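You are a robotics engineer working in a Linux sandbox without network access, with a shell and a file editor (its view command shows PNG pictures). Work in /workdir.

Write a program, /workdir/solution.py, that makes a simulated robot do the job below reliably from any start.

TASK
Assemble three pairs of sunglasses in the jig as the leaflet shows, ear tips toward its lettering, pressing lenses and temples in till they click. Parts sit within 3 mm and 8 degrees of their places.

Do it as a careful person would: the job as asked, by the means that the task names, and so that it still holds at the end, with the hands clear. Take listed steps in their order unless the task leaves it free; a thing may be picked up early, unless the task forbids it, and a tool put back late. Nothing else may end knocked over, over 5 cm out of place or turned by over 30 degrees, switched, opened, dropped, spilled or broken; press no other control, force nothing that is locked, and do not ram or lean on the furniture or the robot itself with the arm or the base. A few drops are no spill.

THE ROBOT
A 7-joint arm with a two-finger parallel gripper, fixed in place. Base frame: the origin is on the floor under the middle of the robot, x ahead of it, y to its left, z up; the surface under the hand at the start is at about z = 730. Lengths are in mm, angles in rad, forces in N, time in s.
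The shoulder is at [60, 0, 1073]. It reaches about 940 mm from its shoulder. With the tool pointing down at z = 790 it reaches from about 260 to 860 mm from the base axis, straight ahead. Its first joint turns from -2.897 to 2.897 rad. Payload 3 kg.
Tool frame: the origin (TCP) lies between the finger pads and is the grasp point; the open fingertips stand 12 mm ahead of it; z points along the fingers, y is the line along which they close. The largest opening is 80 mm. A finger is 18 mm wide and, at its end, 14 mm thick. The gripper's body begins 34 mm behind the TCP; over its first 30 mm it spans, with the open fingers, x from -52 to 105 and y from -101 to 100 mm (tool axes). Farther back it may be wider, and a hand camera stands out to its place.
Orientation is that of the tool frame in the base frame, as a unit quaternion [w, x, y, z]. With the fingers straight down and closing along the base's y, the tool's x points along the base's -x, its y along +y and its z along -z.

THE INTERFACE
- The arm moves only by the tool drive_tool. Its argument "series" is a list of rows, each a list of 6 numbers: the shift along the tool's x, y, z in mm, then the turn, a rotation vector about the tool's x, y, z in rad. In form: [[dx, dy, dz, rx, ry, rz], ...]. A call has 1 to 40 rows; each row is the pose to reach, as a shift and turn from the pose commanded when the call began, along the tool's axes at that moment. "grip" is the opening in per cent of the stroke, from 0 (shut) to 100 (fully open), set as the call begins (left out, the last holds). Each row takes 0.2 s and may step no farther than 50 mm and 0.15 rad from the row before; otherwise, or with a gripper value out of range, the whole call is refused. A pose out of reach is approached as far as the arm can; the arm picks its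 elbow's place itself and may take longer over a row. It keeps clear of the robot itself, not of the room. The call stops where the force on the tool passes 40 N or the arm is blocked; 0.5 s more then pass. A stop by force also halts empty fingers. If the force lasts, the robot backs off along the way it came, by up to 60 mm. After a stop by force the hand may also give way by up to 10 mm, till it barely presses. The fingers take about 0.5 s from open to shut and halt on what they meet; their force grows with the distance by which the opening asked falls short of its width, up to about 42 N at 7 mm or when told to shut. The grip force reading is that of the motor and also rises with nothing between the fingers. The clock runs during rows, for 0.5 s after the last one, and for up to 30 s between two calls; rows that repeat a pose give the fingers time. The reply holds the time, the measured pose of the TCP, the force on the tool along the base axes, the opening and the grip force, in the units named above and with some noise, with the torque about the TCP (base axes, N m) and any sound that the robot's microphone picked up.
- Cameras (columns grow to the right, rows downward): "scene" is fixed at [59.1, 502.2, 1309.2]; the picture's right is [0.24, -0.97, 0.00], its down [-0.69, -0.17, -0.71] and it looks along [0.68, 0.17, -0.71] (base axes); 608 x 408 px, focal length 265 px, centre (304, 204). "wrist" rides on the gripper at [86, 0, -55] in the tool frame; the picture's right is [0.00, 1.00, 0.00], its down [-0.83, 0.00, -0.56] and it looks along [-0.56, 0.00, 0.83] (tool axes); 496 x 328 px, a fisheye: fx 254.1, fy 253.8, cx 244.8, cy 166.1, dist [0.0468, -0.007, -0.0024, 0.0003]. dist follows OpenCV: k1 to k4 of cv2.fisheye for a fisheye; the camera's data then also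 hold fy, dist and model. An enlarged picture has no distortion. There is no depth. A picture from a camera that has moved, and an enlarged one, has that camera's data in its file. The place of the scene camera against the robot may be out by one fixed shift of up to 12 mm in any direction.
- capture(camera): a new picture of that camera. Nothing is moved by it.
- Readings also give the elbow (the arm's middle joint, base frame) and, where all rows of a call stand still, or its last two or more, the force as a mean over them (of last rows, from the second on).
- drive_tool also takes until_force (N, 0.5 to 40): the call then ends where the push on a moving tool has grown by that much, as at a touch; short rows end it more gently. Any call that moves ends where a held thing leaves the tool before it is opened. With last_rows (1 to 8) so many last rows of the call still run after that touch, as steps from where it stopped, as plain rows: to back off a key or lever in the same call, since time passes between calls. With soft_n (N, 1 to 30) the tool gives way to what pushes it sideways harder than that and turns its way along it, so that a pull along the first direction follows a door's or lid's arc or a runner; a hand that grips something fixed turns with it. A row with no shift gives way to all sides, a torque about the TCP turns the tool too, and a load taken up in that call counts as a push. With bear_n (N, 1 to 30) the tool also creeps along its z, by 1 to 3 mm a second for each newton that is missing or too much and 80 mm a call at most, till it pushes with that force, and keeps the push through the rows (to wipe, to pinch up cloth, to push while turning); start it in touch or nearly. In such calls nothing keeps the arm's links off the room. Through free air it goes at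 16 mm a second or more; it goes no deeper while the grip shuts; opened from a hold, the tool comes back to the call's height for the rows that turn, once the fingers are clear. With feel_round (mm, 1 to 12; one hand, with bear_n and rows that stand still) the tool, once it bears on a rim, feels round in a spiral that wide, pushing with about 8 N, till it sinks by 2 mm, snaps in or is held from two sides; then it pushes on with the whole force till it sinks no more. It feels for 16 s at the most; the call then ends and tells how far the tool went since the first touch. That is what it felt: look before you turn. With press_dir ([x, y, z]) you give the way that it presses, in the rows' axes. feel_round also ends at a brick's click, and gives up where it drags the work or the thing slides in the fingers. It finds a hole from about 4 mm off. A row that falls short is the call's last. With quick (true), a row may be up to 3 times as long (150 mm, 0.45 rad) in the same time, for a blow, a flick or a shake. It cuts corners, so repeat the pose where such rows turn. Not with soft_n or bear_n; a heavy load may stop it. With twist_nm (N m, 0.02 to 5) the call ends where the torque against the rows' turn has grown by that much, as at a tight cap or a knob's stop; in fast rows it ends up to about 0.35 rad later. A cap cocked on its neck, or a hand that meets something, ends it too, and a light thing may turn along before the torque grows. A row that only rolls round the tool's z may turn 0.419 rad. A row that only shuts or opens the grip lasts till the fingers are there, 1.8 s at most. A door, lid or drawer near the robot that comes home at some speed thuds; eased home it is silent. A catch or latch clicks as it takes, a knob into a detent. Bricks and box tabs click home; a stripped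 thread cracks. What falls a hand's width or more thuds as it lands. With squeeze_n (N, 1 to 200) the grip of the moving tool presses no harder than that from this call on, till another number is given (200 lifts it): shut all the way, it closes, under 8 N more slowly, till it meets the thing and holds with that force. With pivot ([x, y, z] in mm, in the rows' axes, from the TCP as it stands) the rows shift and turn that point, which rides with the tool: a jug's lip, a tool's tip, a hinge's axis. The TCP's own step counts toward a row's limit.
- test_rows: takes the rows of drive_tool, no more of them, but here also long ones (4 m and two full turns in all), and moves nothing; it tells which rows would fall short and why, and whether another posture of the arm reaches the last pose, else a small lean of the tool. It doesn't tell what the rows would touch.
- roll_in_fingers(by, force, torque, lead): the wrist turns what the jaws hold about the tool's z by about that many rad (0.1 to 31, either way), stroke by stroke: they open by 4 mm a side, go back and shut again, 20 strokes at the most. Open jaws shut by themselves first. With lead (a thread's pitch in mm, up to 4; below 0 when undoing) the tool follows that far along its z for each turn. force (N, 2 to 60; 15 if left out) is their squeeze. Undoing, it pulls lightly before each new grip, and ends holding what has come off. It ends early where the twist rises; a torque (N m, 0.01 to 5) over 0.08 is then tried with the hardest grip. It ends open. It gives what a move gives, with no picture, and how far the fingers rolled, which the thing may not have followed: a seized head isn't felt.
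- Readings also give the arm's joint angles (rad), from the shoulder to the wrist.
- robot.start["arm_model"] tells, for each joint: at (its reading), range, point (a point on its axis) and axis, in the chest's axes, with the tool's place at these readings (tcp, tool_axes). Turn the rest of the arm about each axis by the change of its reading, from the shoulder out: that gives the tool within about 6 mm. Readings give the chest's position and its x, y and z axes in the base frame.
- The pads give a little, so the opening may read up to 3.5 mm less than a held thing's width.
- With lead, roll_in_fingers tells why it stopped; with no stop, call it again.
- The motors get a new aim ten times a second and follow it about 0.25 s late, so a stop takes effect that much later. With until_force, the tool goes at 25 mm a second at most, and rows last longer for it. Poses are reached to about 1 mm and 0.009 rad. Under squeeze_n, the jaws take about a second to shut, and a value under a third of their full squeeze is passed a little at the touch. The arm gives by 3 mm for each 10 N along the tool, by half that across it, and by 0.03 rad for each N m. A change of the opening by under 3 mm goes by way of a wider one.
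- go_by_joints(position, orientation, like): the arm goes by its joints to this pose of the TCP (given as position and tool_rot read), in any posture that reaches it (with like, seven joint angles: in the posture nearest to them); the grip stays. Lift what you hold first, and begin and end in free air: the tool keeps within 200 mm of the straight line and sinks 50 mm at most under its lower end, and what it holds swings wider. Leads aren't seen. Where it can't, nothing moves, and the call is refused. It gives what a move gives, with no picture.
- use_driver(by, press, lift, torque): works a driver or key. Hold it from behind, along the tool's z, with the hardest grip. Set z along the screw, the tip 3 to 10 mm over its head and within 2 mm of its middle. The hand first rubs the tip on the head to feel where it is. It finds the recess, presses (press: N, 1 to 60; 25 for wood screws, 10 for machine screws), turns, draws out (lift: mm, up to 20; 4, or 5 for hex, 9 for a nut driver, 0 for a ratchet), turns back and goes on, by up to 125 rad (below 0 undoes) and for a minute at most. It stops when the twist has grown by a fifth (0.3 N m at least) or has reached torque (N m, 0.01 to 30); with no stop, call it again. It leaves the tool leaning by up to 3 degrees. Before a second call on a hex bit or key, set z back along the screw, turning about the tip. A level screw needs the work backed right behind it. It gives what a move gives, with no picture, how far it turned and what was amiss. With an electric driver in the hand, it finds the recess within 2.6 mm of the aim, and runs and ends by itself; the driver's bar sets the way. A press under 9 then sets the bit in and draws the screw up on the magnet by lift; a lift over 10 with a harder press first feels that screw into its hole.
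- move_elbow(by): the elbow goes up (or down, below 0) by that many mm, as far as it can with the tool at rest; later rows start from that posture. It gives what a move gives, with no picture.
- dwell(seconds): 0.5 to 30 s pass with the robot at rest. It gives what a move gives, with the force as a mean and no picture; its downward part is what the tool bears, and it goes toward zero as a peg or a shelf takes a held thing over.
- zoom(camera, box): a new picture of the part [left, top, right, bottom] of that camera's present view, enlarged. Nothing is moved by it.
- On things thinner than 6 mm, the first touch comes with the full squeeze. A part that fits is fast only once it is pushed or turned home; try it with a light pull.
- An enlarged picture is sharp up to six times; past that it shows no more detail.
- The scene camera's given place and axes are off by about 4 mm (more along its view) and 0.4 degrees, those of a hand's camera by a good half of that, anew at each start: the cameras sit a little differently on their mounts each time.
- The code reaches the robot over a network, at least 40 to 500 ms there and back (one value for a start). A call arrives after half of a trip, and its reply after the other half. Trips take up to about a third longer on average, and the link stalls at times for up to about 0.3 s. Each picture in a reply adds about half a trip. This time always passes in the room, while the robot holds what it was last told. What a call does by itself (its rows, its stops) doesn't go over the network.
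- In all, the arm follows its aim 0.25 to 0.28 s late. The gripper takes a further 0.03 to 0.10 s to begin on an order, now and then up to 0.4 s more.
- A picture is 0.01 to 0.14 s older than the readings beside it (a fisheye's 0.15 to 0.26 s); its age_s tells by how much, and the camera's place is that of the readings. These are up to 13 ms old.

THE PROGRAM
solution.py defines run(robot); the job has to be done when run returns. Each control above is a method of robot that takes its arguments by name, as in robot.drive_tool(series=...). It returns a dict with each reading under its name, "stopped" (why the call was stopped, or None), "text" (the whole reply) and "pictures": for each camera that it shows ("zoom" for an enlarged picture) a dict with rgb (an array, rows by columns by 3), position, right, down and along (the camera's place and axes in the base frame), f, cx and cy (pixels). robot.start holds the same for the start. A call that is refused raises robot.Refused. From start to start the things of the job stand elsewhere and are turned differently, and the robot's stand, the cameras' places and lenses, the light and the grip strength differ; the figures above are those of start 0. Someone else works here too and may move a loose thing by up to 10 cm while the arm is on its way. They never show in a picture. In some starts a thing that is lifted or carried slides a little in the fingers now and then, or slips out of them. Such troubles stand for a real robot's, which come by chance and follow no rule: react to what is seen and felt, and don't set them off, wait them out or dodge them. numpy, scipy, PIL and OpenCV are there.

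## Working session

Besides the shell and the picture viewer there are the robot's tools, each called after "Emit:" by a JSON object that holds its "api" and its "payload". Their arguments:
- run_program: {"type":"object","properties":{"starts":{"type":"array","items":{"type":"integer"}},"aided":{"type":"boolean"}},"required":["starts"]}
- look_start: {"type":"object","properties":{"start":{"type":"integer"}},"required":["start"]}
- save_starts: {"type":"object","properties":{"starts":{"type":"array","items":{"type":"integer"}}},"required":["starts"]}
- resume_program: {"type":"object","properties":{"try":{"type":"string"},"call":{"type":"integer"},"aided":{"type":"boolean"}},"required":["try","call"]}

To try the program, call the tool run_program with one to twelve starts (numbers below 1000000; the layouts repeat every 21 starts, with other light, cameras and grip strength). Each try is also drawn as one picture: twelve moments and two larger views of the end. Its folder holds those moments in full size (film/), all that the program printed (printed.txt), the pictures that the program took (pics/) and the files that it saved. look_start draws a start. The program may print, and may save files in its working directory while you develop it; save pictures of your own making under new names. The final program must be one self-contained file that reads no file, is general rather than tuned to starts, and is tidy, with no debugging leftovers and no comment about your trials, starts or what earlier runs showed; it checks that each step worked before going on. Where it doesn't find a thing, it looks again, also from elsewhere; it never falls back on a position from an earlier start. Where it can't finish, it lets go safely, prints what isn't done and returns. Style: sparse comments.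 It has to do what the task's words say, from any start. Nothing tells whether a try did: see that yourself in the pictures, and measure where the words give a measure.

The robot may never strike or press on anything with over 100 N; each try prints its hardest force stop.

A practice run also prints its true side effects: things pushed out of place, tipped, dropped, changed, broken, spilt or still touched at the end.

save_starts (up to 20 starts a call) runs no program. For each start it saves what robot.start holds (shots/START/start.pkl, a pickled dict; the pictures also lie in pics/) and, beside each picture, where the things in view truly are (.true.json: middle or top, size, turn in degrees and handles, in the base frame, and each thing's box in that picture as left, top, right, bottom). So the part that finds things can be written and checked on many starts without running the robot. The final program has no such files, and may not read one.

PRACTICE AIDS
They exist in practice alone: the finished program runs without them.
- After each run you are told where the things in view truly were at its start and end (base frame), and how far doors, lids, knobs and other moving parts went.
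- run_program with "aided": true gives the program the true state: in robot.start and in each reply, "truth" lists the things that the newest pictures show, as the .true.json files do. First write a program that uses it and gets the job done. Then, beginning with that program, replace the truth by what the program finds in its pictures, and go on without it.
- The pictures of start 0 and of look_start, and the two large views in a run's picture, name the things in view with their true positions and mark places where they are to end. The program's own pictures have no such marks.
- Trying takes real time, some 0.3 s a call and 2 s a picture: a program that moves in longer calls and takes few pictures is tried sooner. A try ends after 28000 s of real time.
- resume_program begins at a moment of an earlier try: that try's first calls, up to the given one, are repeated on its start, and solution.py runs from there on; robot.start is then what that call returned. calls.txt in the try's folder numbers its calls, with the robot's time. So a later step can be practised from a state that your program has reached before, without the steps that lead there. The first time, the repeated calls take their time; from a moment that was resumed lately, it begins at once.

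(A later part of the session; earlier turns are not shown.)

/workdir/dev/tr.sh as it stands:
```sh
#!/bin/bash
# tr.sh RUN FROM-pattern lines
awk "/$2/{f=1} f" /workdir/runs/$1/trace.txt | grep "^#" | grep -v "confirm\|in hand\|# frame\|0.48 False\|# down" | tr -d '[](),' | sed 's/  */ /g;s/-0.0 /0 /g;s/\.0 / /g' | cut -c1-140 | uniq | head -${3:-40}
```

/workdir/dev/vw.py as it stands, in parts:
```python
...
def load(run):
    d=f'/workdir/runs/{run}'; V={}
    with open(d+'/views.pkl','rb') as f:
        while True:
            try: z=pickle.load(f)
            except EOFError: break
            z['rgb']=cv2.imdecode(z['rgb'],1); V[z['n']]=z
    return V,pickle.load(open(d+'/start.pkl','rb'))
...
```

Emit:
{"api": "run_program", "payload": {"starts": [33,34,35,37,40,22,23,24,29,30], "aided": true}}

```text
start 33: the program ran to its end; ended at 2073 s after 1551 calls; force stops 0; side effects: none; picture: runs/026_start33/film.png
truly, at the start (base frame, mm): black frame front middle [457.0, 102.0, 736.0], turned -106.0 degrees; red frame front middle [681.0, -68.0, 750.0], turned 160.0 degrees; blue frame front middle [712.0, 149.0, 750.0], turned 105.0 degrees; square sun lens middle [554.0, 267.0, 754.0], turned -90.0 degrees; square sun lens middle [554.0, 27.0, 754.0], turned -90.0 degrees; round sun lens middle [553.0, 347.0, 754.0], turned -90.0 degrees; round sun lens middle [554.0, 107.0, 754.0], turned -90.0 degrees; oval sun lens middle [554.0, 187.0, 754.0], turned -90.0 degrees; oval sun lens middle [554.0, -53.0, 754.0], turned -90.0 degrees; black temple middle [818.0, 91.0, 804.0], turned -87.0 degrees; black temple middle [827.0, -89.0, 804.0], turned -87.0 degrees; red temple middle [811.0, 210.0, 804.0], turned -87.0 degrees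; red temple middle [824.0, -29.0, 804.0], turned -87.0 degrees; blue temple middle [814.0, 150.0, 804.0], turned -87.0 degrees; blue temple middle [821.0, 31.0, 804.0], turned -87.0 degrees; green bottle middle [580.0, -220.0, 768.0], turned -95.0 degrees
truly, at the end (base frame, mm): black frame front middle [660.0, 305.0, 748.0], turned -90.0 degrees; red frame front middle [660.0, 125.0, 748.0], turned -90.0 degrees; blue frame front middle [660.0, -55.0, 748.0], turned -90.0 degrees; square sun lens middle [660.0, 271.0, 746.0], turned -90.0 degrees; round sun lens middle [660.0, 159.0, 746.0], turned -33.0 degrees; round sun lens middle [660.0, 90.0, 746.0], turned -89.0 degrees; oval sun lens middle [660.0, -90.0, 746.0], turned -90.0 degrees; oval sun lens middle [640.0, -28.0, 749.0], turned -90.0 degrees; black temple middle [818.0, 91.0, 804.0], turned -87.0 degrees; black temple middle [827.0, -89.0, 804.0], turned -87.0 degrees; red temple middle [811.0, 210.0, 804.0], turned -87.0 degrees; red temple middle [824.0, -29.0, 804.0], turned -87.0 degrees; blue temple middle [814.0, 150.0, 804.0], turned -87.0 degrees; blue temple middle [821.0, 31.0, 804.0], turned -87.0 degrees; pink bottle middle [620.0, -280.0, 768.0], turned -81.0 degrees; green bottle middle [580.0, -220.0, 768.0], turned -95.0 degrees
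blue frame front: drop
green lens: drop
green lens: drop
grey lens: drop
orange lens: drop
orange lens: the fingers met something
orange lens: the fingers met something
orange lens: drop
orange lens: no way to grasp it
orange lens: no way to grasp it
orange lens: no way to grasp it
orange lens: no way to grasp it
orange lens: no way to grasp it
orange lens: no way to grasp it
orange lens: no way to grasp it
left: ['orange lens']
aborted

start 34: the program ran to its end; ended at 1943 s after 1285 calls; force stops 2, the hardest at 40 N; side effects: none; picture: runs/026_start34/film.png
truly, at the start (base frame, mm): black frame front middle [755.0, 125.0, 750.0], turned -90.0 degrees; red frame front middle [707.0, -65.0, 750.0], turned 162.0 degrees; blue frame front middle [677.0, 297.0, 750.0], turned 7.0 degrees; square sun lens middle [541.0, 276.0, 754.0], turned -92.0 degrees; square sun lens middle [533.0, 36.0, 754.0], turned -92.0 degrees; round sun lens middle [544.0, 356.0, 754.0], turned -92.0 degrees; round sun lens middle [536.0, 116.0, 754.0], turned -92.0 degrees; oval sun lens middle [538.0, 196.0, 754.0], turned -92.0 degrees; oval sun lens middle [530.0, -44.0, 754.0], turned -92.0 degrees; black temple middle [819.0, 149.0, 804.0], turned -89.0 degrees; black temple middle [822.0, -31.0, 804.0], turned -89.0 degrees; red temple middle [817.0, 269.0, 804.0], turned -89.0 degrees; red temple middle [821.0, 29.0, 804.0], turned -89.0 degrees; blue temple middle [818.0, 209.0, 804.0], turned -89.0 degrees; blue temple middle [820.0, 89.0, 804.0], turned -89.0 degrees; green bottle middle [580.0, -220.0, 768.0], turned -95.0 degrees
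truly, at the end (base frame, mm): black frame front middle [660.0, 305.0, 748.0], turned -90.0 degrees; red frame front middle [660.0, 125.0, 748.0], turned -90.0 degrees; blue frame front middle [661.0, -55.0, 748.0], turned -90.0 degrees; square sun lens middle [660.0, 340.0, 746.0], turned -89.0 degrees; square sun lens middle [660.0, 271.0, 746.0], turned -90.0 degrees; round sun lens middle [660.0, 160.0, 746.0], turned 177.0 degrees; round sun lens middle [660.0, 91.0, 746.0], turned -177.0 degrees; oval sun lens middle [661.0, -21.0, 746.0], turned -90.0 degrees; oval sun lens middle [661.0, -90.0, 746.0], turned -90.0 degrees; black temple middle [819.0, 149.0, 804.0], turned -89.0 degrees; black temple middle [822.0, -31.0, 804.0], turned -89.0 degrees; red temple middle [817.0, 269.0, 804.0], turned -89.0 degrees; red temple middle [821.0, 29.0, 804.0], turned -89.0 degrees; blue temple middle [818.0, 209.0, 804.0], turned -89.0 degrees; blue temple middle [820.0, 89.0, 804.0], turned -89.0 degrees; purple bottle middle [680.0, -215.0, 768.0], turned -74.0 degrees
red frame front: drop
blue frame front: drop
black frame front: drop
looking about: a pose is out of reach
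looking about: a pose is out of reach
grey lens: drop
grey lens: stopped in row 3: the held thing left the tool
orange lens: drop
looking about: a pose is out of reach
looking about: a pose is out of reach
orange lens: drop
orange lens: the force on the tool passed its limit at 40 N (the readings are from after the stop)
orange lens: the force on the tool passed its limit at 40 N (the readings are from after the stop)
left: []
aborted

start 35: the program ran to its end; ended at 527 s after 659 calls; force stops 0; side effects: none; picture: runs/026_start35/film.png
truly, at the start (base frame, mm): black frame front middle [671.0, 108.0, 749.0], turned 171.0 degrees; red frame front middle [769.0, -137.0, 746.0], turned -175.0 degrees; blue frame front middle [675.0, 325.0, 748.0], turned 57.0 degrees; square sun lens middle [543.0, 225.0, 754.0], turned -90.0 degrees; square sun lens middle [543.0, -15.0, 754.0], turned -90.0 degrees; round sun lens middle [544.0, 305.0, 754.0], turned -90.0 degrees; round sun lens middle [543.0, 65.0, 754.0], turned -90.0 degrees; oval sun lens middle [543.0, 145.0, 754.0], turned -90.0 degrees; oval sun lens middle [543.0, -95.0, 754.0], turned -90.0 degrees; black temple middle [806.0, 122.0, 804.0], turned -90.0 degrees; black temple middle [805.0, -58.0, 804.0], turned -90.0 degrees; red temple middle [807.0, 242.0, 804.0], turned -90.0 degrees; red temple middle [805.0, 2.0, 804.0], turned -90.0 degrees; blue temple middle [806.0, 182.0, 804.0], turned -90.0 degrees; blue temple middle [806.0, 62.0, 804.0], turned -90.0 degrees; green bottle middle [580.0, -220.0, 768.0], turned -95.0 degrees
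truly, at the end (base frame, mm): black frame front middle [665.0, 91.0, 749.0], turned -176.0 degrees; red frame front middle [768.0, -133.0, 747.0], turned -177.0 degrees; blue frame front middle [660.0, -55.0, 748.0], turned -90.0 degrees; square sun lens middle [543.0, 225.0, 754.0], turned -90.0 degrees; square sun lens middle [543.0, -15.0, 754.0], turned -90.0 degrees; round sun lens middle [544.0, 305.0, 754.0], turned -90.0 degrees; round sun lens middle [543.0, 65.0, 754.0], turned -90.0 degrees; oval sun lens middle [543.0, 145.0, 754.0], turned -90.0 degrees; oval sun lens middle [543.0, -95.0, 754.0], turned -90.0 degrees; black temple middle [806.0, 122.0, 804.0], turned -90.0 degrees; black temple middle [805.0, -58.0, 804.0], turned -90.0 degrees; red temple middle [807.0, 242.0, 804.0], turned -90.0 degrees; red temple middle [805.0, 2.0, 804.0], turned -90.0 degrees; blue temple middle [806.0, 182.0, 804.0], turned -90.0 degrees; blue temple middle [806.0, 62.0, 804.0], turned -90.0 degrees; purple bottle middle [680.0, -215.0, 768.0], turned -74.0 degrees
blue frame front: drop
red frame front: stopped in row 4: the held thing left the tool
looking about: a pose is out of reach
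looking about: a pose is out of reach
looking about: a pose is out of reach
orange lens: no way to grasp it
looking about: a pose is out of reach
looking about: a pose is out of reach
looking about: a pose is out of reach
orange lens: no way to grasp it
looking about: a pose is out of reach
looking about: a pose is out of reach
looking about: a pose is out of reach
orange lens: no way to grasp it
looking about: a pose is out of reach
looking about: a pose is out of reach
looking about: a pose is out of reach
orange lens: no way to grasp it
looking about: a pose is out of reach
looking about: a pose is out of reach
looking about: a pose is out of reach
orange lens: no way to grasp it
looking about: a pose is out of reach
aborted

start 37: the program ran to its end; ended at 1100 s after 895 calls; force stops 1, the hardest at 40 N; side effects: none; picture: runs/026_start37/film.png
truly, at the start (base frame, mm): black frame front middle [763.0, 218.0, 750.0], turned -91.0 degrees; red frame front middle [721.0, -7.0, 750.0], turned -33.0 degrees; blue frame front middle [700.0, 444.0, 747.0], turned 76.0 degrees; square sun lens middle [515.0, 317.0, 754.0], turned -93.0 degrees; square sun lens middle [502.0, 77.0, 754.0], turned -93.0 degrees; round sun lens middle [519.0, 396.0, 754.0], turned -93.0 degrees; round sun lens middle [506.0, 157.0, 754.0], turned -93.0 degrees; oval sun lens middle [511.0, 237.0, 754.0], turned -93.0 degrees; oval sun lens middle [498.0, -3.0, 754.0], turned -93.0 degrees; black temple middle [823.0, 255.0, 804.0], turned -90.0 degrees; black temple middle [823.0, 75.0, 804.0], turned -90.0 degrees; red temple middle [823.0, 375.0, 804.0], turned -90.0 degrees; red temple middle [823.0, 135.0, 804.0], turned -90.0 degrees; blue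 temple middle [823.0, 315.0, 804.0], turned -90.0 degrees; blue temple middle [823.0, 195.0, 804.0], turned -90.0 degrees; lens board middle [508.0, 197.0, 741.0], turned -93.0 degrees
truly, at the end (base frame, mm): black frame front middle [660.0, 405.0, 748.0], turned -90.0 degrees; red frame front middle [660.0, 225.0, 748.0], turned -90.0 degrees; blue frame front middle [661.0, 45.0, 748.0], turned -90.0 degrees; square sun lens middle [660.0, 439.0, 746.0], turned -90.0 degrees; square sun lens middle [660.0, 370.0, 746.0], turned -90.0 degrees; round sun lens middle [660.0, 260.0, 746.0], turned -92.0 degrees; round sun lens middle [660.0, 191.0, 746.0], turned -3.0 degrees; oval sun lens middle [661.0, 79.0, 746.0], turned -90.0 degrees; oval sun lens middle [661.0, 10.0, 746.0], turned -90.0 degrees; black temple middle [823.0, 255.0, 804.0], turned -90.0 degrees; black temple middle [823.0, 75.0, 804.0], turned -90.0 degrees; red temple middle [823.0, 375.0, 804.0], turned -90.0 degrees; red temple middle [823.0, 135.0, 804.0], turned -90.0 degrees; blue temple middle [823.0, 315.0, 804.0], turned -90.0 degrees; blue temple middle [823.0, 195.0, 804.0], turned -90.0 degrees; purple bottle middle [680.0, -115.0, 768.0], turned -74.0 degrees
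red frame front: drop
black frame front: drop
green lens: drop
grey lens: drop
grey lens: the force on the tool passed its limit at 40 N (the readings are from after the stop)
orange lens: drop
left: []
aborted

start 40: the program ran to its end; ended at 1487 s after 1183 calls; force stops 0; side effects: none; picture: runs/026_start40/film.png
truly, at the start (base frame, mm): black frame front middle [751.0, 209.0, 750.0], turned -90.0 degrees; red frame front middle [620.0, 136.0, 748.0], turned -90.0 degrees; blue frame front middle [744.0, 469.0, 748.0], turned -168.0 degrees; square sun lens middle [536.0, 412.0, 754.0], turned -97.0 degrees; square sun lens middle [507.0, 174.0, 754.0], turned -97.0 degrees; round sun lens middle [546.0, 491.0, 754.0], turned -97.0 degrees; round sun lens middle [517.0, 253.0, 754.0], turned -97.0 degrees; oval sun lens middle [526.0, 332.0, 754.0], turned -97.0 degrees; oval sun lens middle [497.0, 94.0, 754.0], turned -97.0 degrees; black temple middle [815.0, 250.0, 804.0], turned -88.0 degrees; black temple middle [822.0, 70.0, 804.0], turned -88.0 degrees; red temple middle [811.0, 370.0, 804.0], turned -88.0 degrees; red temple middle [820.0, 130.0, 804.0], turned -88.0 degrees; blue temple middle [813.0, 310.0, 804.0], turned -88.0 degrees; green bottle middle [580.0, -120.0, 768.0], turned -95.0 degrees; pink bottle middle [620.0, -180.0, 768.0], turned -81.0 degrees
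truly, at the end (base frame, mm): black frame front middle [660.0, 405.0, 748.0], turned -90.0 degrees; red frame front middle [660.0, 226.0, 748.0], turned -90.0 degrees; blue frame front middle [660.0, 45.0, 748.0], turned -90.0 degrees; square sun lens middle [660.0, 440.0, 746.0], turned -91.0 degrees; square sun lens middle [660.0, 371.0, 746.0], turned -90.0 degrees; round sun lens middle [660.0, 260.0, 746.0], turned -101.0 degrees; round sun lens middle [660.0, 191.0, 746.0], turned -176.0 degrees; oval sun lens middle [660.0, 80.0, 746.0], turned -90.0 degrees; oval sun lens middle [660.0, 11.0, 746.0], turned 90.0 degrees; black temple middle [822.0, 70.0, 804.0], turned -88.0 degrees; red temple middle [820.0, 130.0, 804.0], turned -88.0 degrees; purple bottle middle [680.0, -115.0, 768.0], turned -74.0 degrees; green bottle middle [580.0, -120.0, 768.0], turned -95.0 degrees; pink bottle middle [620.0, -180.0, 768.0], turned -81.0 degrees; blue bottle middle [710.0, -180.0, 768.0], turned -102.0 degrees; beech batten middle [751.0, 209.0, 737.0], turned -90.0 degrees
red frame front: drop
blue frame front: drop
black frame front: drop
green lens: drop
grey lens: drop
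grey lens: drop
orange lens: drop
orange lens: drop
left: []
aborted

start 22: the program ran to its end; ended at 4436 s after 3039 calls; force stops 0; side effects: none; picture: runs/026_start22/film.png
truly, at the start (base frame, mm): black frame front middle [453.0, 182.0, 736.0], turned -75.0 degrees; red frame front middle [696.0, -95.0, 750.0], turned 58.0 degrees; blue frame front middle [721.0, 310.0, 750.0], turned -63.0 degrees; square sun lens middle [556.0, 335.0, 754.0], turned -94.0 degrees; square sun lens middle [540.0, 96.0, 754.0], turned -94.0 degrees; round sun lens middle [562.0, 415.0, 754.0], turned -94.0 degrees; round sun lens middle [545.0, 176.0, 754.0], turned -94.0 degrees; oval sun lens middle [551.0, 255.0, 754.0], turned -94.0 degrees; oval sun lens middle [534.0, 16.0, 754.0], turned -94.0 degrees; black temple middle [822.0, 173.0, 804.0], turned -89.0 degrees; black temple middle [825.0, -7.0, 804.0], turned -89.0 degrees; red temple middle [819.0, 293.0, 804.0], turned -89.0 degrees; red temple middle [824.0, 53.0, 804.0], turned -89.0 degrees; blue temple middle [821.0, 233.0, 804.0], turned -89.0 degrees; blue temple middle [823.0, 113.0, 804.0], turned -89.0 degrees; green bottle middle [580.0, -220.0, 768.0], turned -95.0 degrees
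truly, at the end (base frame, mm): black frame front middle [667.0, 306.0, 753.0], turned -91.0 degrees; red frame front middle [660.0, 126.0, 748.0], turned -90.0 degrees; blue frame front middle [661.0, -54.0, 748.0], turned -90.0 degrees; square sun lens middle [668.0, 340.0, 751.0], turned -91.0 degrees; square sun lens middle [666.0, 271.0, 751.0], turned -90.0 degrees; round sun lens middle [660.0, 160.0, 746.0], turned -93.0 degrees; round sun lens middle [660.0, 91.0, 746.0], turned -179.0 degrees; oval sun lens middle [661.0, -20.0, 746.0], turned -90.0 degrees; oval sun lens middle [580.0, 30.0, 732.0], turned 58.0 degrees; black temple middle [822.0, 173.0, 804.0], turned -89.0 degrees; black temple middle [825.0, -7.0, 804.0], turned -89.0 degrees; red temple middle [819.0, 293.0, 804.0], turned -89.0 degrees; red temple middle [824.0, 53.0, 804.0], turned -89.0 degrees; blue temple middle [821.0, 233.0, 804.0], turned -89.0 degrees; blue temple middle [823.0, 113.0, 804.0], turned -89.0 degrees; green bottle middle [580.0, -220.0, 768.0], turned -95.0 degrees
red frame front: drop
black frame front: drop
green lens: drop
green lens: drop
green lens: it slipped out of the fingers
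green lens: no way to grasp it
green lens: no way to grasp it
green lens: no way to grasp it
green lens: no way to grasp it
green lens: no way to grasp it
green lens: no way to grasp it
grey lens: drop
orange lens: drop
orange lens: the fingers met something
orange lens: the fingers met something
orange lens: the fingers met something
orange lens: the fingers met something
orange lens: the fingers met something
orange lens: the fingers met something
orange lens: the fingers met something
left: ['green lens', 'orange lens']
aborted

start 23: the program ran to its end; ended at 1680 s after 1549 calls; force stops 0; side effects: none; picture: runs/026_start23/film.png
truly, at the start (base frame, mm): black frame front middle [715.0, 279.0, 750.0], turned 138.0 degrees; red frame front middle [729.0, 67.0, 750.0], turned 104.0 degrees; blue frame front middle [675.0, 473.0, 750.0], turned -26.0 degrees; square sun lens middle [516.0, 423.0, 754.0], turned -87.0 degrees; square sun lens middle [528.0, 184.0, 754.0], turned -87.0 degrees; round sun lens middle [512.0, 503.0, 754.0], turned -87.0 degrees; round sun lens middle [524.0, 264.0, 754.0], turned -87.0 degrees; oval sun lens middle [520.0, 344.0, 754.0], turned -87.0 degrees; oval sun lens middle [533.0, 104.0, 754.0], turned -87.0 degrees; black temple middle [823.0, 305.0, 804.0], turned -90.0 degrees; black temple middle [823.0, 125.0, 804.0], turned -90.0 degrees; red temple middle [823.0, 425.0, 804.0], turned -90.0 degrees; red temple middle [823.0, 185.0, 804.0], turned -90.0 degrees; blue temple middle [823.0, 365.0, 804.0], turned -90.0 degrees; blue temple middle [823.0, 245.0, 804.0], turned -90.0 degrees; forked post middle [312.0, 742.0, 804.0], turned -90.0 degrees
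truly, at the end (base frame, mm): red frame front middle [660.0, 275.0, 748.0], turned -90.0 degrees; blue frame front middle [660.0, 96.0, 748.0], turned -90.0 degrees; round sun lens middle [660.0, 310.0, 746.0], turned -146.0 degrees; round sun lens middle [660.0, 241.0, 746.0], turned -87.0 degrees; oval sun lens middle [656.0, 131.0, 748.0], turned -103.0 degrees; oval sun lens middle [424.0, 36.0, 732.0], turned -90.0 degrees; black temple middle [823.0, 305.0, 804.0], turned -90.0 degrees; black temple middle [823.0, 125.0, 804.0], turned -90.0 degrees; red temple middle [823.0, 425.0, 804.0], turned -90.0 degrees; red temple middle [823.0, 185.0, 804.0], turned -90.0 degrees; blue temple middle [823.0, 365.0, 804.0], turned -90.0 degrees; blue temple middle [823.0, 245.0, 804.0], turned -90.0 degrees; green bottle middle [580.0, -70.0, 768.0], turned -95.0 degrees; pink bottle middle [620.0, -130.0, 768.0], turned -81.0 degrees; purple bottle middle [680.0, -65.0, 768.0], turned -74.0 degrees; lens board middle [522.0, 304.0, 741.0], turned -87.0 degrees
blue frame front: drop
red frame front: it is not where it was
green lens: drop
grey lens: drop
orange lens: drop
orange lens: the fingers met something
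orange lens: the fingers met something
orange lens: drop
orange lens: no way to grasp it
looking about: a pose is out of reach
looking about: a pose is out of reach
looking about: a pose is out of reach
orange lens: no way to grasp it
looking about: a pose is out of reach
looking about: a pose is out of reach
looking about: a pose is out of reach
orange lens: no way to grasp it
looking about: a pose is out of reach
looking about: a pose is out of reach
looking about: a pose is out of reach
orange lens: no way to grasp it
looking about: a pose is out of reach
looking about: a pose is out of reach
aborted

start 24: the program ran to its end; ended at 1176 s after 953 calls; force stops 0; side effects: none; picture: runs/026_start24/film.png
truly, at the start (base frame, mm): black frame front middle [662.0, 138.0, 748.0], turned -69.0 degrees; red frame front middle [665.0, -34.0, 748.0], turned 107.0 degrees; blue frame front middle [755.0, 444.0, 745.0], turned 57.0 degrees; square sun lens middle [531.0, 291.0, 754.0], turned -102.0 degrees; square sun lens middle [479.0, 56.0, 754.0], turned -102.0 degrees; round sun lens middle [548.0, 369.0, 754.0], turned -102.0 degrees; round sun lens middle [496.0, 134.0, 754.0], turned -102.0 degrees; oval sun lens middle [514.0, 213.0, 754.0], turned -102.0 degrees; oval sun lens middle [462.0, -22.0, 754.0], turned -102.0 degrees; black temple middle [817.0, 173.0, 804.0], turned -92.0 degrees; red temple middle [821.0, 292.0, 804.0], turned -92.0 degrees; red temple middle [812.0, 53.0, 804.0], turned -92.0 degrees; blue temple middle [819.0, 233.0, 804.0], turned -92.0 degrees; blue temple middle [815.0, 113.0, 804.0], turned -92.0 degrees; lens board middle [505.0, 174.0, 741.0], turned -102.0 degrees; forked post middle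 [312.0, 642.0, 804.0], turned -90.0 degrees
truly, at the end (base frame, mm): black frame front middle [660.0, 355.0, 748.0], turned -90.0 degrees; red frame front middle [660.0, 175.0, 748.0], turned -90.0 degrees; blue frame front middle [660.0, -5.0, 748.0], turned -90.0 degrees; square sun lens middle [660.0, 320.0, 746.0], turned -90.0 degrees; round sun lens middle [660.0, 210.0, 746.0], turned -101.0 degrees; round sun lens middle [660.0, 141.0, 746.0], turned -108.0 degrees; oval sun lens middle [660.0, 29.0, 746.0], turned -90.0 degrees; oval sun lens middle [660.0, -40.0, 746.0], turned -90.0 degrees; black temple middle [810.0, -7.0, 804.0], turned -92.0 degrees; purple bottle middle [680.0, -165.0, 768.0], turned -74.0 degrees; green bottle middle [580.0, -170.0, 768.0], turned -95.0 degrees; pink bottle middle [620.0, -230.0, 768.0], turned -81.0 degrees; blue bottle middle [710.0, -230.0, 768.0], turned -102.0 degrees; yellow bottle middle [790.0, -230.0, 768.0], turned -88.0 degrees; beech batten middle [755.0, 174.0, 737.0], turned -90.0 degrees; temple holder middle [828.0, 142.0, 748.0], turned -92.0 degrees
black frame front: drop
red frame front: drop
green lens: drop
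grey lens: drop
orange lens: drop
orange lens: drop
left: []
aborted

start 29: the program ran to its end; ended at 885 s after 708 calls; force stops 0; side effects: none; picture: runs/026_start29/film.png
truly, at the start (base frame, mm): black frame front middle [713.0, 192.0, 750.0], turned 106.0 degrees; red frame front middle [799.0, 11.0, 745.0], turned 14.0 degrees; blue frame front middle [716.0, 494.0, 751.0], turned 79.0 degrees; square sun lens middle [500.0, 405.0, 754.0], turned -80.0 degrees; square sun lens middle [542.0, 169.0, 754.0], turned -80.0 degrees; round sun lens middle [486.0, 484.0, 754.0], turned -80.0 degrees; round sun lens middle [528.0, 248.0, 754.0], turned -80.0 degrees; oval sun lens middle [514.0, 326.0, 754.0], turned -80.0 degrees; oval sun lens middle [556.0, 90.0, 754.0], turned -80.0 degrees; black temple middle [810.0, 321.0, 804.0], turned -91.0 degrees; black temple middle [808.0, 141.0, 804.0], turned -91.0 degrees; red temple middle [812.0, 441.0, 804.0], turned -91.0 degrees; red temple middle [809.0, 201.0, 804.0], turned -91.0 degrees; blue temple middle [811.0, 381.0, 804.0], turned -91.0 degrees; blue temple middle [810.0, 261.0, 804.0], turned -91.0 degrees; lens board middle [521.0, 287.0, 741.0], turned -80.0 degrees
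truly, at the end (base frame, mm): black frame front middle [660.0, 456.0, 748.0], turned -90.0 degrees; red frame front middle [660.0, 275.0, 748.0], turned -90.0 degrees; blue frame front middle [660.0, 95.0, 748.0], turned -90.0 degrees; square sun lens middle [660.0, 490.0, 746.0], turned -90.0 degrees; square sun lens middle [660.0, 421.0, 746.0], turned -90.0 degrees; round sun lens middle [660.0, 310.0, 746.0], turned -81.0 degrees; round sun lens middle [660.0, 241.0, 746.0], turned -79.0 degrees; oval sun lens middle [660.0, 130.0, 746.0], turned -90.0 degrees; oval sun lens middle [660.0, 61.0, 746.0], turned -90.0 degrees; black temple middle [810.0, 321.0, 804.0], turned -91.0 degrees; black temple middle [808.0, 141.0, 804.0], turned -91.0 degrees; red temple middle [812.0, 441.0, 804.0], turned -91.0 degrees; red temple middle [809.0, 201.0, 804.0], turned -91.0 degrees; blue temple middle [811.0, 381.0, 804.0], turned -91.0 degrees; blue temple middle [810.0, 261.0, 804.0], turned -91.0 degrees; purple bottle middle [680.0, -65.0, 768.0], turned -74.0 degrees
black frame front: stopped in row 4: the held thing left the tool
green lens: drop
grey lens: drop
grey lens: drop
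left: []
aborted

start 30: the program ran to its end; ended at 1933 s after 1204 calls; force stops 0; side effects: none; picture: runs/026_start30/film.png
truly, at the start (base frame, mm): black frame front middle [639.0, 57.0, 748.0], turned -107.0 degrees; red frame front middle [783.0, -168.0, 746.0], turned -60.0 degrees; blue frame front middle [657.0, 395.0, 748.0], turned -64.0 degrees; square sun lens middle [520.0, 278.0, 754.0], turned -93.0 degrees; square sun lens middle [507.0, 39.0, 754.0], turned -93.0 degrees; round sun lens middle [525.0, 358.0, 754.0], turned -93.0 degrees; round sun lens middle [511.0, 119.0, 754.0], turned -93.0 degrees; oval sun lens middle [516.0, 198.0, 754.0], turned -93.0 degrees; oval sun lens middle [502.0, -41.0, 754.0], turned -93.0 degrees; black temple middle [823.0, 155.0, 804.0], turned -90.0 degrees; black temple middle [823.0, -25.0, 804.0], turned -90.0 degrees; red temple middle [823.0, 275.0, 804.0], turned -90.0 degrees; red temple middle [823.0, 35.0, 804.0], turned -90.0 degrees; blue temple middle [823.0, 215.0, 804.0], turned -90.0 degrees; blue temple middle [823.0, 95.0, 804.0], turned -90.0 degrees; green bottle middle [580.0, -220.0, 768.0], turned -95.0 degrees
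truly, at the end (base frame, mm): black frame front middle [660.0, 305.0, 748.0], turned -90.0 degrees; red frame front middle [660.0, 125.0, 748.0], turned -90.0 degrees; blue frame front middle [660.0, -55.0, 748.0], turned -90.0 degrees; square sun lens middle [660.0, 270.0, 746.0], turned -90.0 degrees; square sun lens middle [660.0, 339.0, 746.0], turned -90.0 degrees; round sun lens middle [660.0, 160.0, 746.0], turned -93.0 degrees; round sun lens middle [660.0, 91.0, 746.0], turned -88.0 degrees; oval sun lens middle [660.0, -20.0, 746.0], turned -89.0 degrees; oval sun lens middle [660.0, -89.0, 746.0], turned -91.0 degrees; black temple middle [823.0, 155.0, 804.0], turned -90.0 degrees; black temple middle [823.0, -25.0, 804.0], turned -90.0 degrees; red temple middle [823.0, 275.0, 804.0], turned -90.0 degrees; red temple middle [823.0, 35.0, 804.0], turned -90.0 degrees; blue temple middle [823.0, 215.0, 804.0], turned -90.0 degrees; blue temple middle [823.0, 95.0, 804.0], turned -90.0 degrees; purple bottle middle [680.0, -215.0, 768.0], turned -74.0 degrees
black frame front: stopped in row 4: the held thing left the tool
red frame front: stopped in row 4: the held thing left the tool
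green lens: drop
green lens: the fingers met something
green lens: the fingers met something
green lens: drop
green lens: stopped in row 4: the held thing left the tool
green lens: stopped in row 9: the held thing left the tool
left: []
aborted
```

```bash
cd /workdir
for s in 35 23 34; do echo == $s; grep -m2 -B5 "TROUBLE looking" runs/026_start$s/trace.txt | grep -v "dwell\|zoom" | sed 's/F \[[^]]*\]//' | cut -c1-230; done
```

```text
== 35
284 drive [3.6, -0.0, -24.7, 4] {'soft_n': 30} -> [837.5, -136.7, 767.4]  w 0.1 28.1 t 410.6 el 1101 ['stopped in row 4: the held thing left the too']
# TROUBLE red frame front stopped in row 4: the held thing left the tool; the commanded pose is now the measured one
285 drive [0.0, -0.0, -0.0, 1] {'grip': 0.0, 'squeeze_n': 25} -> [837.0, -136.6, 766.7]  w 0.1 27.5 t 411.5 el 1102 
286 drive [41.4, -0.8, -289.7, 8]  -> [837.6, -137.6, 1059.2]  w 0.1 27.9 t 415.0 el 1152 
287 drive [-515.8, 463.4, -74.9, 18]  -> [825.4, -122.8, 1059.0]  w 0.1 28.0 t 416.2 el 1108 ['out of reach, approached as far as the arm ca']
# TROUBLE looking about a pose is out of reach
288 drive [0.1, -0.0, -1.0, 1]  -> [825.1, -122.9, 1060.6]  w 0.1 27.9 t 417.1 el 1107 
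289 drive [-489.4, 466.0, -66.6, 17]  -> [824.3, -121.2, 1061.4]  w 0.1 28.3 t 418.0 el 1111 ['out of reach, approached as far as the arm ca']
# TROUBLE looking about a pose is out of reach
== 23
# locate 1.0 ([0.35, -0.02, -0.03], [-0.05, 0.28, -0.01])
1531 would fall short: row 1, 2, 3 (row 1: joint 5, 6 at its end (1 is at the shoulder); short by 12.0 mm and 0.017 rad; another posture of the arm reaches
1532 would fall short: row 1, 2, 3 (row 1: joint 5, 6 at its end (1 is at the shoulder); short by 12.0 mm and 0.017 rad; another posture of the arm reaches
# TROUBLE orange lens no way to grasp it
1533 drive [0.0, 0.8, -271.1, 7]  -> [424.2, 34.5, 858.0]  w 42.5 0.0 t 1646.9 el 1343 ['out of reach, approached as far as the arm ca']
# TROUBLE looking about a pose is out of reach
1534 drive [-0.3, 0.3, -202.0, 6]  -> [423.9, 34.5, 860.7]  w 42.5 0.0 t 1647.7 el 1349 ['out of reach, approached as far as the arm ca']
# TROUBLE looking about a pose is out of reach
== 34
378 drive [13.4, 135.5, 3.6, 4]  -> [590.4, 317.3, 1030.1]  w 79.3 0.1 t 578.5 el 1284 
379 move_ 0 {'by': 300} -> [590.2, 316.9, 1030.4]  w 79.3 0.0 t 579.8 el 1289 ['out of reach, approached as far as the arm ca']
382 drive [13.4, 135.5, 3.6, 4]  -> [545.3, 383.3, 1030.3]  w 79.3 0.0 t 583.2 el 1212 ['out of reach, approached as far as the arm ca']
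# TROUBLE looking about a pose is out of reach
383 drive [7.6, 0.1, -28.7, 1]  -> [546.9, 383.0, 1036.4]  w 79.3 0.1 t 585.0 el 1217 ['out of reach, approached as far as the arm ca']
# TROUBLE looking about a pose is out of reach
```

```bash
cd /workdir; grep -v "dwell\|zoom" runs/026_start23/trace.txt | awk '$1>=1515 && $1<=1531 || /plan orange/' | sed 's/F \[[^]]*\]//' | cut -c1-190 | tail -16; echo;  grep -v "dwell\|zoom" runs/026_start34/trace.txt | awk '$1>=325 && $1<=378 || /plan black f/' | sed 's/F \[[^]]*\]//' | cut -c1-150 | head -14; grep "plan red f" runs/026_start35/trace.txt | cut -c1-170; python - <<'E'
import pickle
s=pickle.load(open('/workdir/shots/0/start.pkl','rb')); 
m=s['arm_model']
print({k:v for k,v in m.items() if k!='joints'} if isinstance(m,dict) else '')
for j in (m['joints'] if isinstance(m,dict) and 'joints' in m else []): print(j)
E
```

```text
# plan orange lens 1.26 ([0.0, 0.0, 13.2], [180.0, 0.0, 180.0]) [-0. -0. 90.] ([423.56, 35.49, 730.0], [90.04, -0.0, 0.0]) False
# plan orange lens 1.26 ([0.0, 0.0, 13.2], [180.0, 0.0, 180.0]) [-0. -0. 90.] ([423.56, 35.49, 730.0], [90.04, -0.0, 0.0]) False
# plan orange lens 1.26 ([0.0, 0.0, 13.2], [180.0, 0.0, 180.0]) [-0. -0. 90.] ([423.56, 35.49, 730.0], [90.04, -0.0, 0.0]) False
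# plan orange lens 1.26 ([0.0, 0.0, 13.2], [180.0, 0.0, 180.0]) [-0. -0. 90.] ([423.56, 35.49, 730.0], [90.04, -0.0, 0.0]) False
# plan orange lens 1.26 ([0.0, 0.0, 13.2], [180.0, 0.0, 180.0]) [-0. -0. 90.] ([423.56, 35.49, 730.0], [90.04, -0.0, 0.0]) False
1517 go_by [423.9, 35.4, 757.2]  -> [424.5, 35.5, 756.7]  w 45.5 0.1 t 1621.9 el 1289 
1518 drive [0.0, -0.0, 14.0, 9] {'until_force': 4, 'soft_n': 30} -> [424.4, 35.5, 743.3]  w 45.5 0.1 t 1624.3 el 1285 
1519 drive [0.0, -0.0, 0.0, 1] {'grip': 0.0, 'squeeze_n': 18} -> [424.3, 35.5, 743.3]  w 33.5 17.4 t 1625.5 el 1285 
1520 drive [0.1, -0.0, -25.0, 4] {'soft_n': 30} -> [424.1, 35.0, 768.5]  w 33.5 16.5 t 1626.9 el 1294 
1523 drive [-0.1, 0.4, 4.4, 1]  -> [424.3, 35.0, 764.4]  w 33.5 16.8 t 1629.0 el 1292 
1524 go_by [423.6, 35.5, 757.8]  -> [423.7, 35.9, 757.5]  w 33.5 16.9 t 1629.9 el 1288 
1525 drive [0.0, -0.0, 24.0, 17] {'until_force': 3, 'soft_n': 30} -> [423.8, 36.1, 743.2]  w 33.5 17.6 t 1632.9 el 1281 ['stopped in row 13: the force on the tool chan']
1526 drive [0.0, 0.0, -0.7, 1] {'soft_n': 30} -> [423.8, 35.8, 744.4]  w 33.5 17.1 t 1633.7 el 1282 
1527 drive [0.0, 0.0, 0.0, 1] {'grip': 53.1, 'squeeze_n': 200} -> [423.8, 35.9, 744.4]  w 42.5 0.1 t 1634.7 el 1282 
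1528 drive [0.0, 0.0, -45.0, 4] {'soft_n': 30} -> [424.3, 35.7, 788.9]  w 42.5 0.0 t 1636.1 el 1308 
1531 would fall short: row 1, 2, 3 (row 1: joint 5, 6 at its end (1 is at the shoulder); short by 12.0 mm and 0.017 rad; another posture of the arm reaches

# plan black frame front 1.8 ([68.7, 4.79, 17.06], [-90.0, 20.0, 180.0]) [ -0. -16.  -0.] ([423.73, 245.09, 729.99], [-89.93, -0.0, -0.0]) False
326 drive [192.3, 71.5, -68.8, 9]  -> [556.7, 130.5, 796.3]  w 11.4 23.2 t 510.2 el 1322 
327 drive [48.2, 18.2, -16.2, 2] {'grip': 24.2} -> [504.6, 148.3, 796.9]  w 19.3 0.1 t 511.5 el 1330 
328 drive [0.0, 0.0, 0.0, 1] {'grip': 0.0, 'squeeze_n': 200} -> [504.8, 148.1, 796.7]  w 0.0 22.1 t 512.8 el 1330 
329 drive [0.0, 0.0, 0.0, 1] {'grip': 0.0, 'squeeze_n': 25} -> [504.8, 148.1, 796.7]  w 0.0 22.8 t 513.8 el 1330 
330 drive [-86.3, 0.1, -248.6, 7]  -> [503.8, 148.3, 1059.3]  w 0.0 22.0 t 517.3 el 1364 
331 move_ 0 {'by': 300} -> [503.7, 148.3, 1059.2]  w 0.0 22.3 t 518.6 el 1381 ['out of reach, approached as far as the arm ca']
332 drive [162.1, 196.2, -56.3, 8]  -> [333.9, 344.4, 1059.9]  w 0.0 21.4 t 521.0 el 1318 
333 move_ 0 {'by': 300} -> [334.8, 345.0, 1060.0]  w 0.0 22.4 t 522.3 el 1342 ['out of reach, approached as far as the arm ca']
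334 drive [0.0, 0.0, 0.0, 1] {'grip': 100.0, 'squeeze_n': 200} -> [334.8, 344.9, 1060.0]  w 79.3 0.0 t 523.8 el 1342 
335 drive [0.0, 0.0, 0.0, 1]  -> [334.8, 344.9, 1060.0]  w 79.3 0.0 t 524.8 el 1342 
336 move_ 0 {'by': 300} -> [334.8, 345.0, 1060.0]  w 79.3 0.1 t 526.0 el 1342 ['out of reach, approached as far as the arm ca']
339 drive [14.3, -116.1, 0.0, 3]  -> [406.3, 254.4, 1059.6]  w 79.3 0.0 t 530.1 el 1320 
340 move_ 0 {'by': 300} -> [406.2, 254.4, 1059.5]  w 79.3 0.2 t 531.6 el 1365 ['out of reach, approached as far as the arm ca']
# plan red frame front 2.36 ([-68.7, 2.85, 16.15], [90.0, -30.0, 180.0]) [-8. -0. 94.] ([423.6, 5.36, 729.99], [-134.96, 0.0, -0.0]) False
{'at': [0.64106, -0.27367, 0.02339, 2.35672, 0.00716, 1.05837, 0.65956], 'range': [[-2.86234, 2.86234], [-1.72788, 1.72788], [-2.86234, 2.86234], [0.10472, 3.03687], [-2.86234, 2.86234], [-0.57596, 3.12414], [-3.64774, 2.07694]], 'point': [[60.0, 0.0, 0.0], [60.0, 0.0, 0.0], [-8.5, -51.1, 304.2], [54.0, -2.0, 326.5], [350.0, 228.5, 210.2], [350.0, 228.5, 210.2], [419.5, 282.4, 103.2]], 'axis': [[0.0, 0.0, 1.0], [-0.598, 0.8015, 0.0], [-0.2166, -0.1616, 0.9628], [-0.616, 0.7878, -0.0063], [0.6886, 0.5345, -0.4901], [-0.6132, 0.79, 0.0], [0.0001, 0.0001, -1.0]], 'slides': [False, False, False, False, False, False, False], 'tcp': [419.6, 282.4, 3.2], 'tool_axes': [[-1.0, -0.0005, -0.0001], [-0.0005, 1.0, 0.0001], [0.0001, 0.0001, -1.0]]}
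```

```bash
cd /workdir
dev/tr.sh 026_start33 "INJECT orange" 26 | cut -c1-130; grep -c "would fall" runs/026_start33/trace.txt; echo; dev/tr.sh 026_start22 "INJECT green" 22 | cut -c1-130
```

```text
# INJECT orange lens 625.2 49.3 790 -89.52 -0.17 -178.7
# TROUBLE orange lens drop
# search orange lens 0.94 627.01 46.59 742 90.05 0 0.0
# plan orange lens 0.32 0 0 13.2 180 0 180 0. 0. 90. 659.83 -20.92 743.99 90.03 0 0 True
# locate 1 -0.17 0.27 -0.03 -0.02 0.21 -0.02
# TROUBLE orange lens the fingers met something
# plan orange lens 1.12 0 0 13.2 180 0 180 0. 0. 90. 659.83 -20.92 743.99 90.03 0 0 True
# locate 1 -0.13 0.34 -0.03 -0.18 0.18 -0.02
# TROUBLE orange lens the fingers met something
# plan orange lens 0.03 0 0 13.2 180 0 180 -0. 0. 90. 659.83 -20.92 743.99 90.03 0 0 True
# locate 1 -0.63 0.48 -0.04 0.07 0.31 -0.02
# INJECT orange lens 633.4 -29.5 792.3 -89.84 -0.49 -179.84
# TROUBLE orange lens drop
# search orange lens 0.74 657.7 -20.86 742.88 -93.61 -4.75 -15.56
# TROUBLE orange lens no way to grasp it
# plan orange lens 1.79 0 4.25 15.54 90 -20 -180 -0. 20. 0. 423.84 4.74 730 90.02 0 0 False
# locate 1 -0.03 0.5 0 -0.11 0 -0.07
# locate 1 0.18 -0.54 0.01 -0.27 -0.01 -0.11
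# plan orange lens 0.06 0 0 13.2 0 0 180 0. -0. -90. 659.87 -89.92 743.99 90.03 0 0 True
# locate 1 0.38 -0.04 -0.02 0.05 -0.07 0.02
# laid 0.94 0.22 -0.91 1.01 -0.76 1.17 -0.67
# pressed -0.13 0.59 -0.41 0 -0.16 0 1
# TROUBLE orange lens no way to grasp it
# cpu 458.065448844 wall 2504.600022315979
0

# INJECT green lens 582.1 336.3 790.8 -92.75 -0.34 179.52
# TROUBLE green lens drop
# search green lens 0.8 591.72 329.43 736.62 94.96 -2.68 16.48
# plan green lens 1.35 0 0 13.2 -90 0 180 1. 17. 185. 423.94 365.24 729.99 90 0 0 False
# locate 0.63 0.2 -0.8 -0.03 -0.45 -0.09 -0.07
# locate 0.99 -0.54 -0.06 0.01 0.03 0.06 0.04
# plan green lens 0.06 0 0 13.2 180 0 180 -0. 0. 90. 660.69 339.96 743.99 90.01 0 0 True
# locate 1 -0.26 0.1 0 0.02 -0.02 -0.02
# laid 0.86 1.05 -0.32 0.65 -0.42 -0.59 0.44
# pressed -0.62 -0.02 -0.91 0 -0.08 -0.24 1
# plan green lens 0.06 0 0 13.2 180 0 180 -0. -1. 86. 660.7 270.58 743.99 90.01 0 0 True
# locate 0.99 -0.54 0.27 -0.05 0.19 0.28 0.44
# INJECT green lens 660 270.3 790.3 -90.09 -0.57 -179.11
# TROUBLE green lens drop
# search green lens 0.52 661.7 271 744.98 -87.28 -1.07 8.81
# search green lens 0.53 661.5 270.99 745.36 92.15 0.64 -9.55
# search green lens 0.53 661.7 271.01 744.96 92.96 1.07 -8.68
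# search green lens 0.54 661.7 270.99 745 93.1 0.84 -8.37
# search green lens 0.54 661.82 271.05 744.71 92.48 1.51 -8.76
# plan green lens 2.07 0 0 14.3 180 0 180 -1. -9. 93. 660.7 270.58 743.99 90.01 0 0 True
# locate 0.68 -0.49 1.25 -0.02 -1.48 0.11 0.17
# TROUBLE green lens it slipped out of the fingers
```

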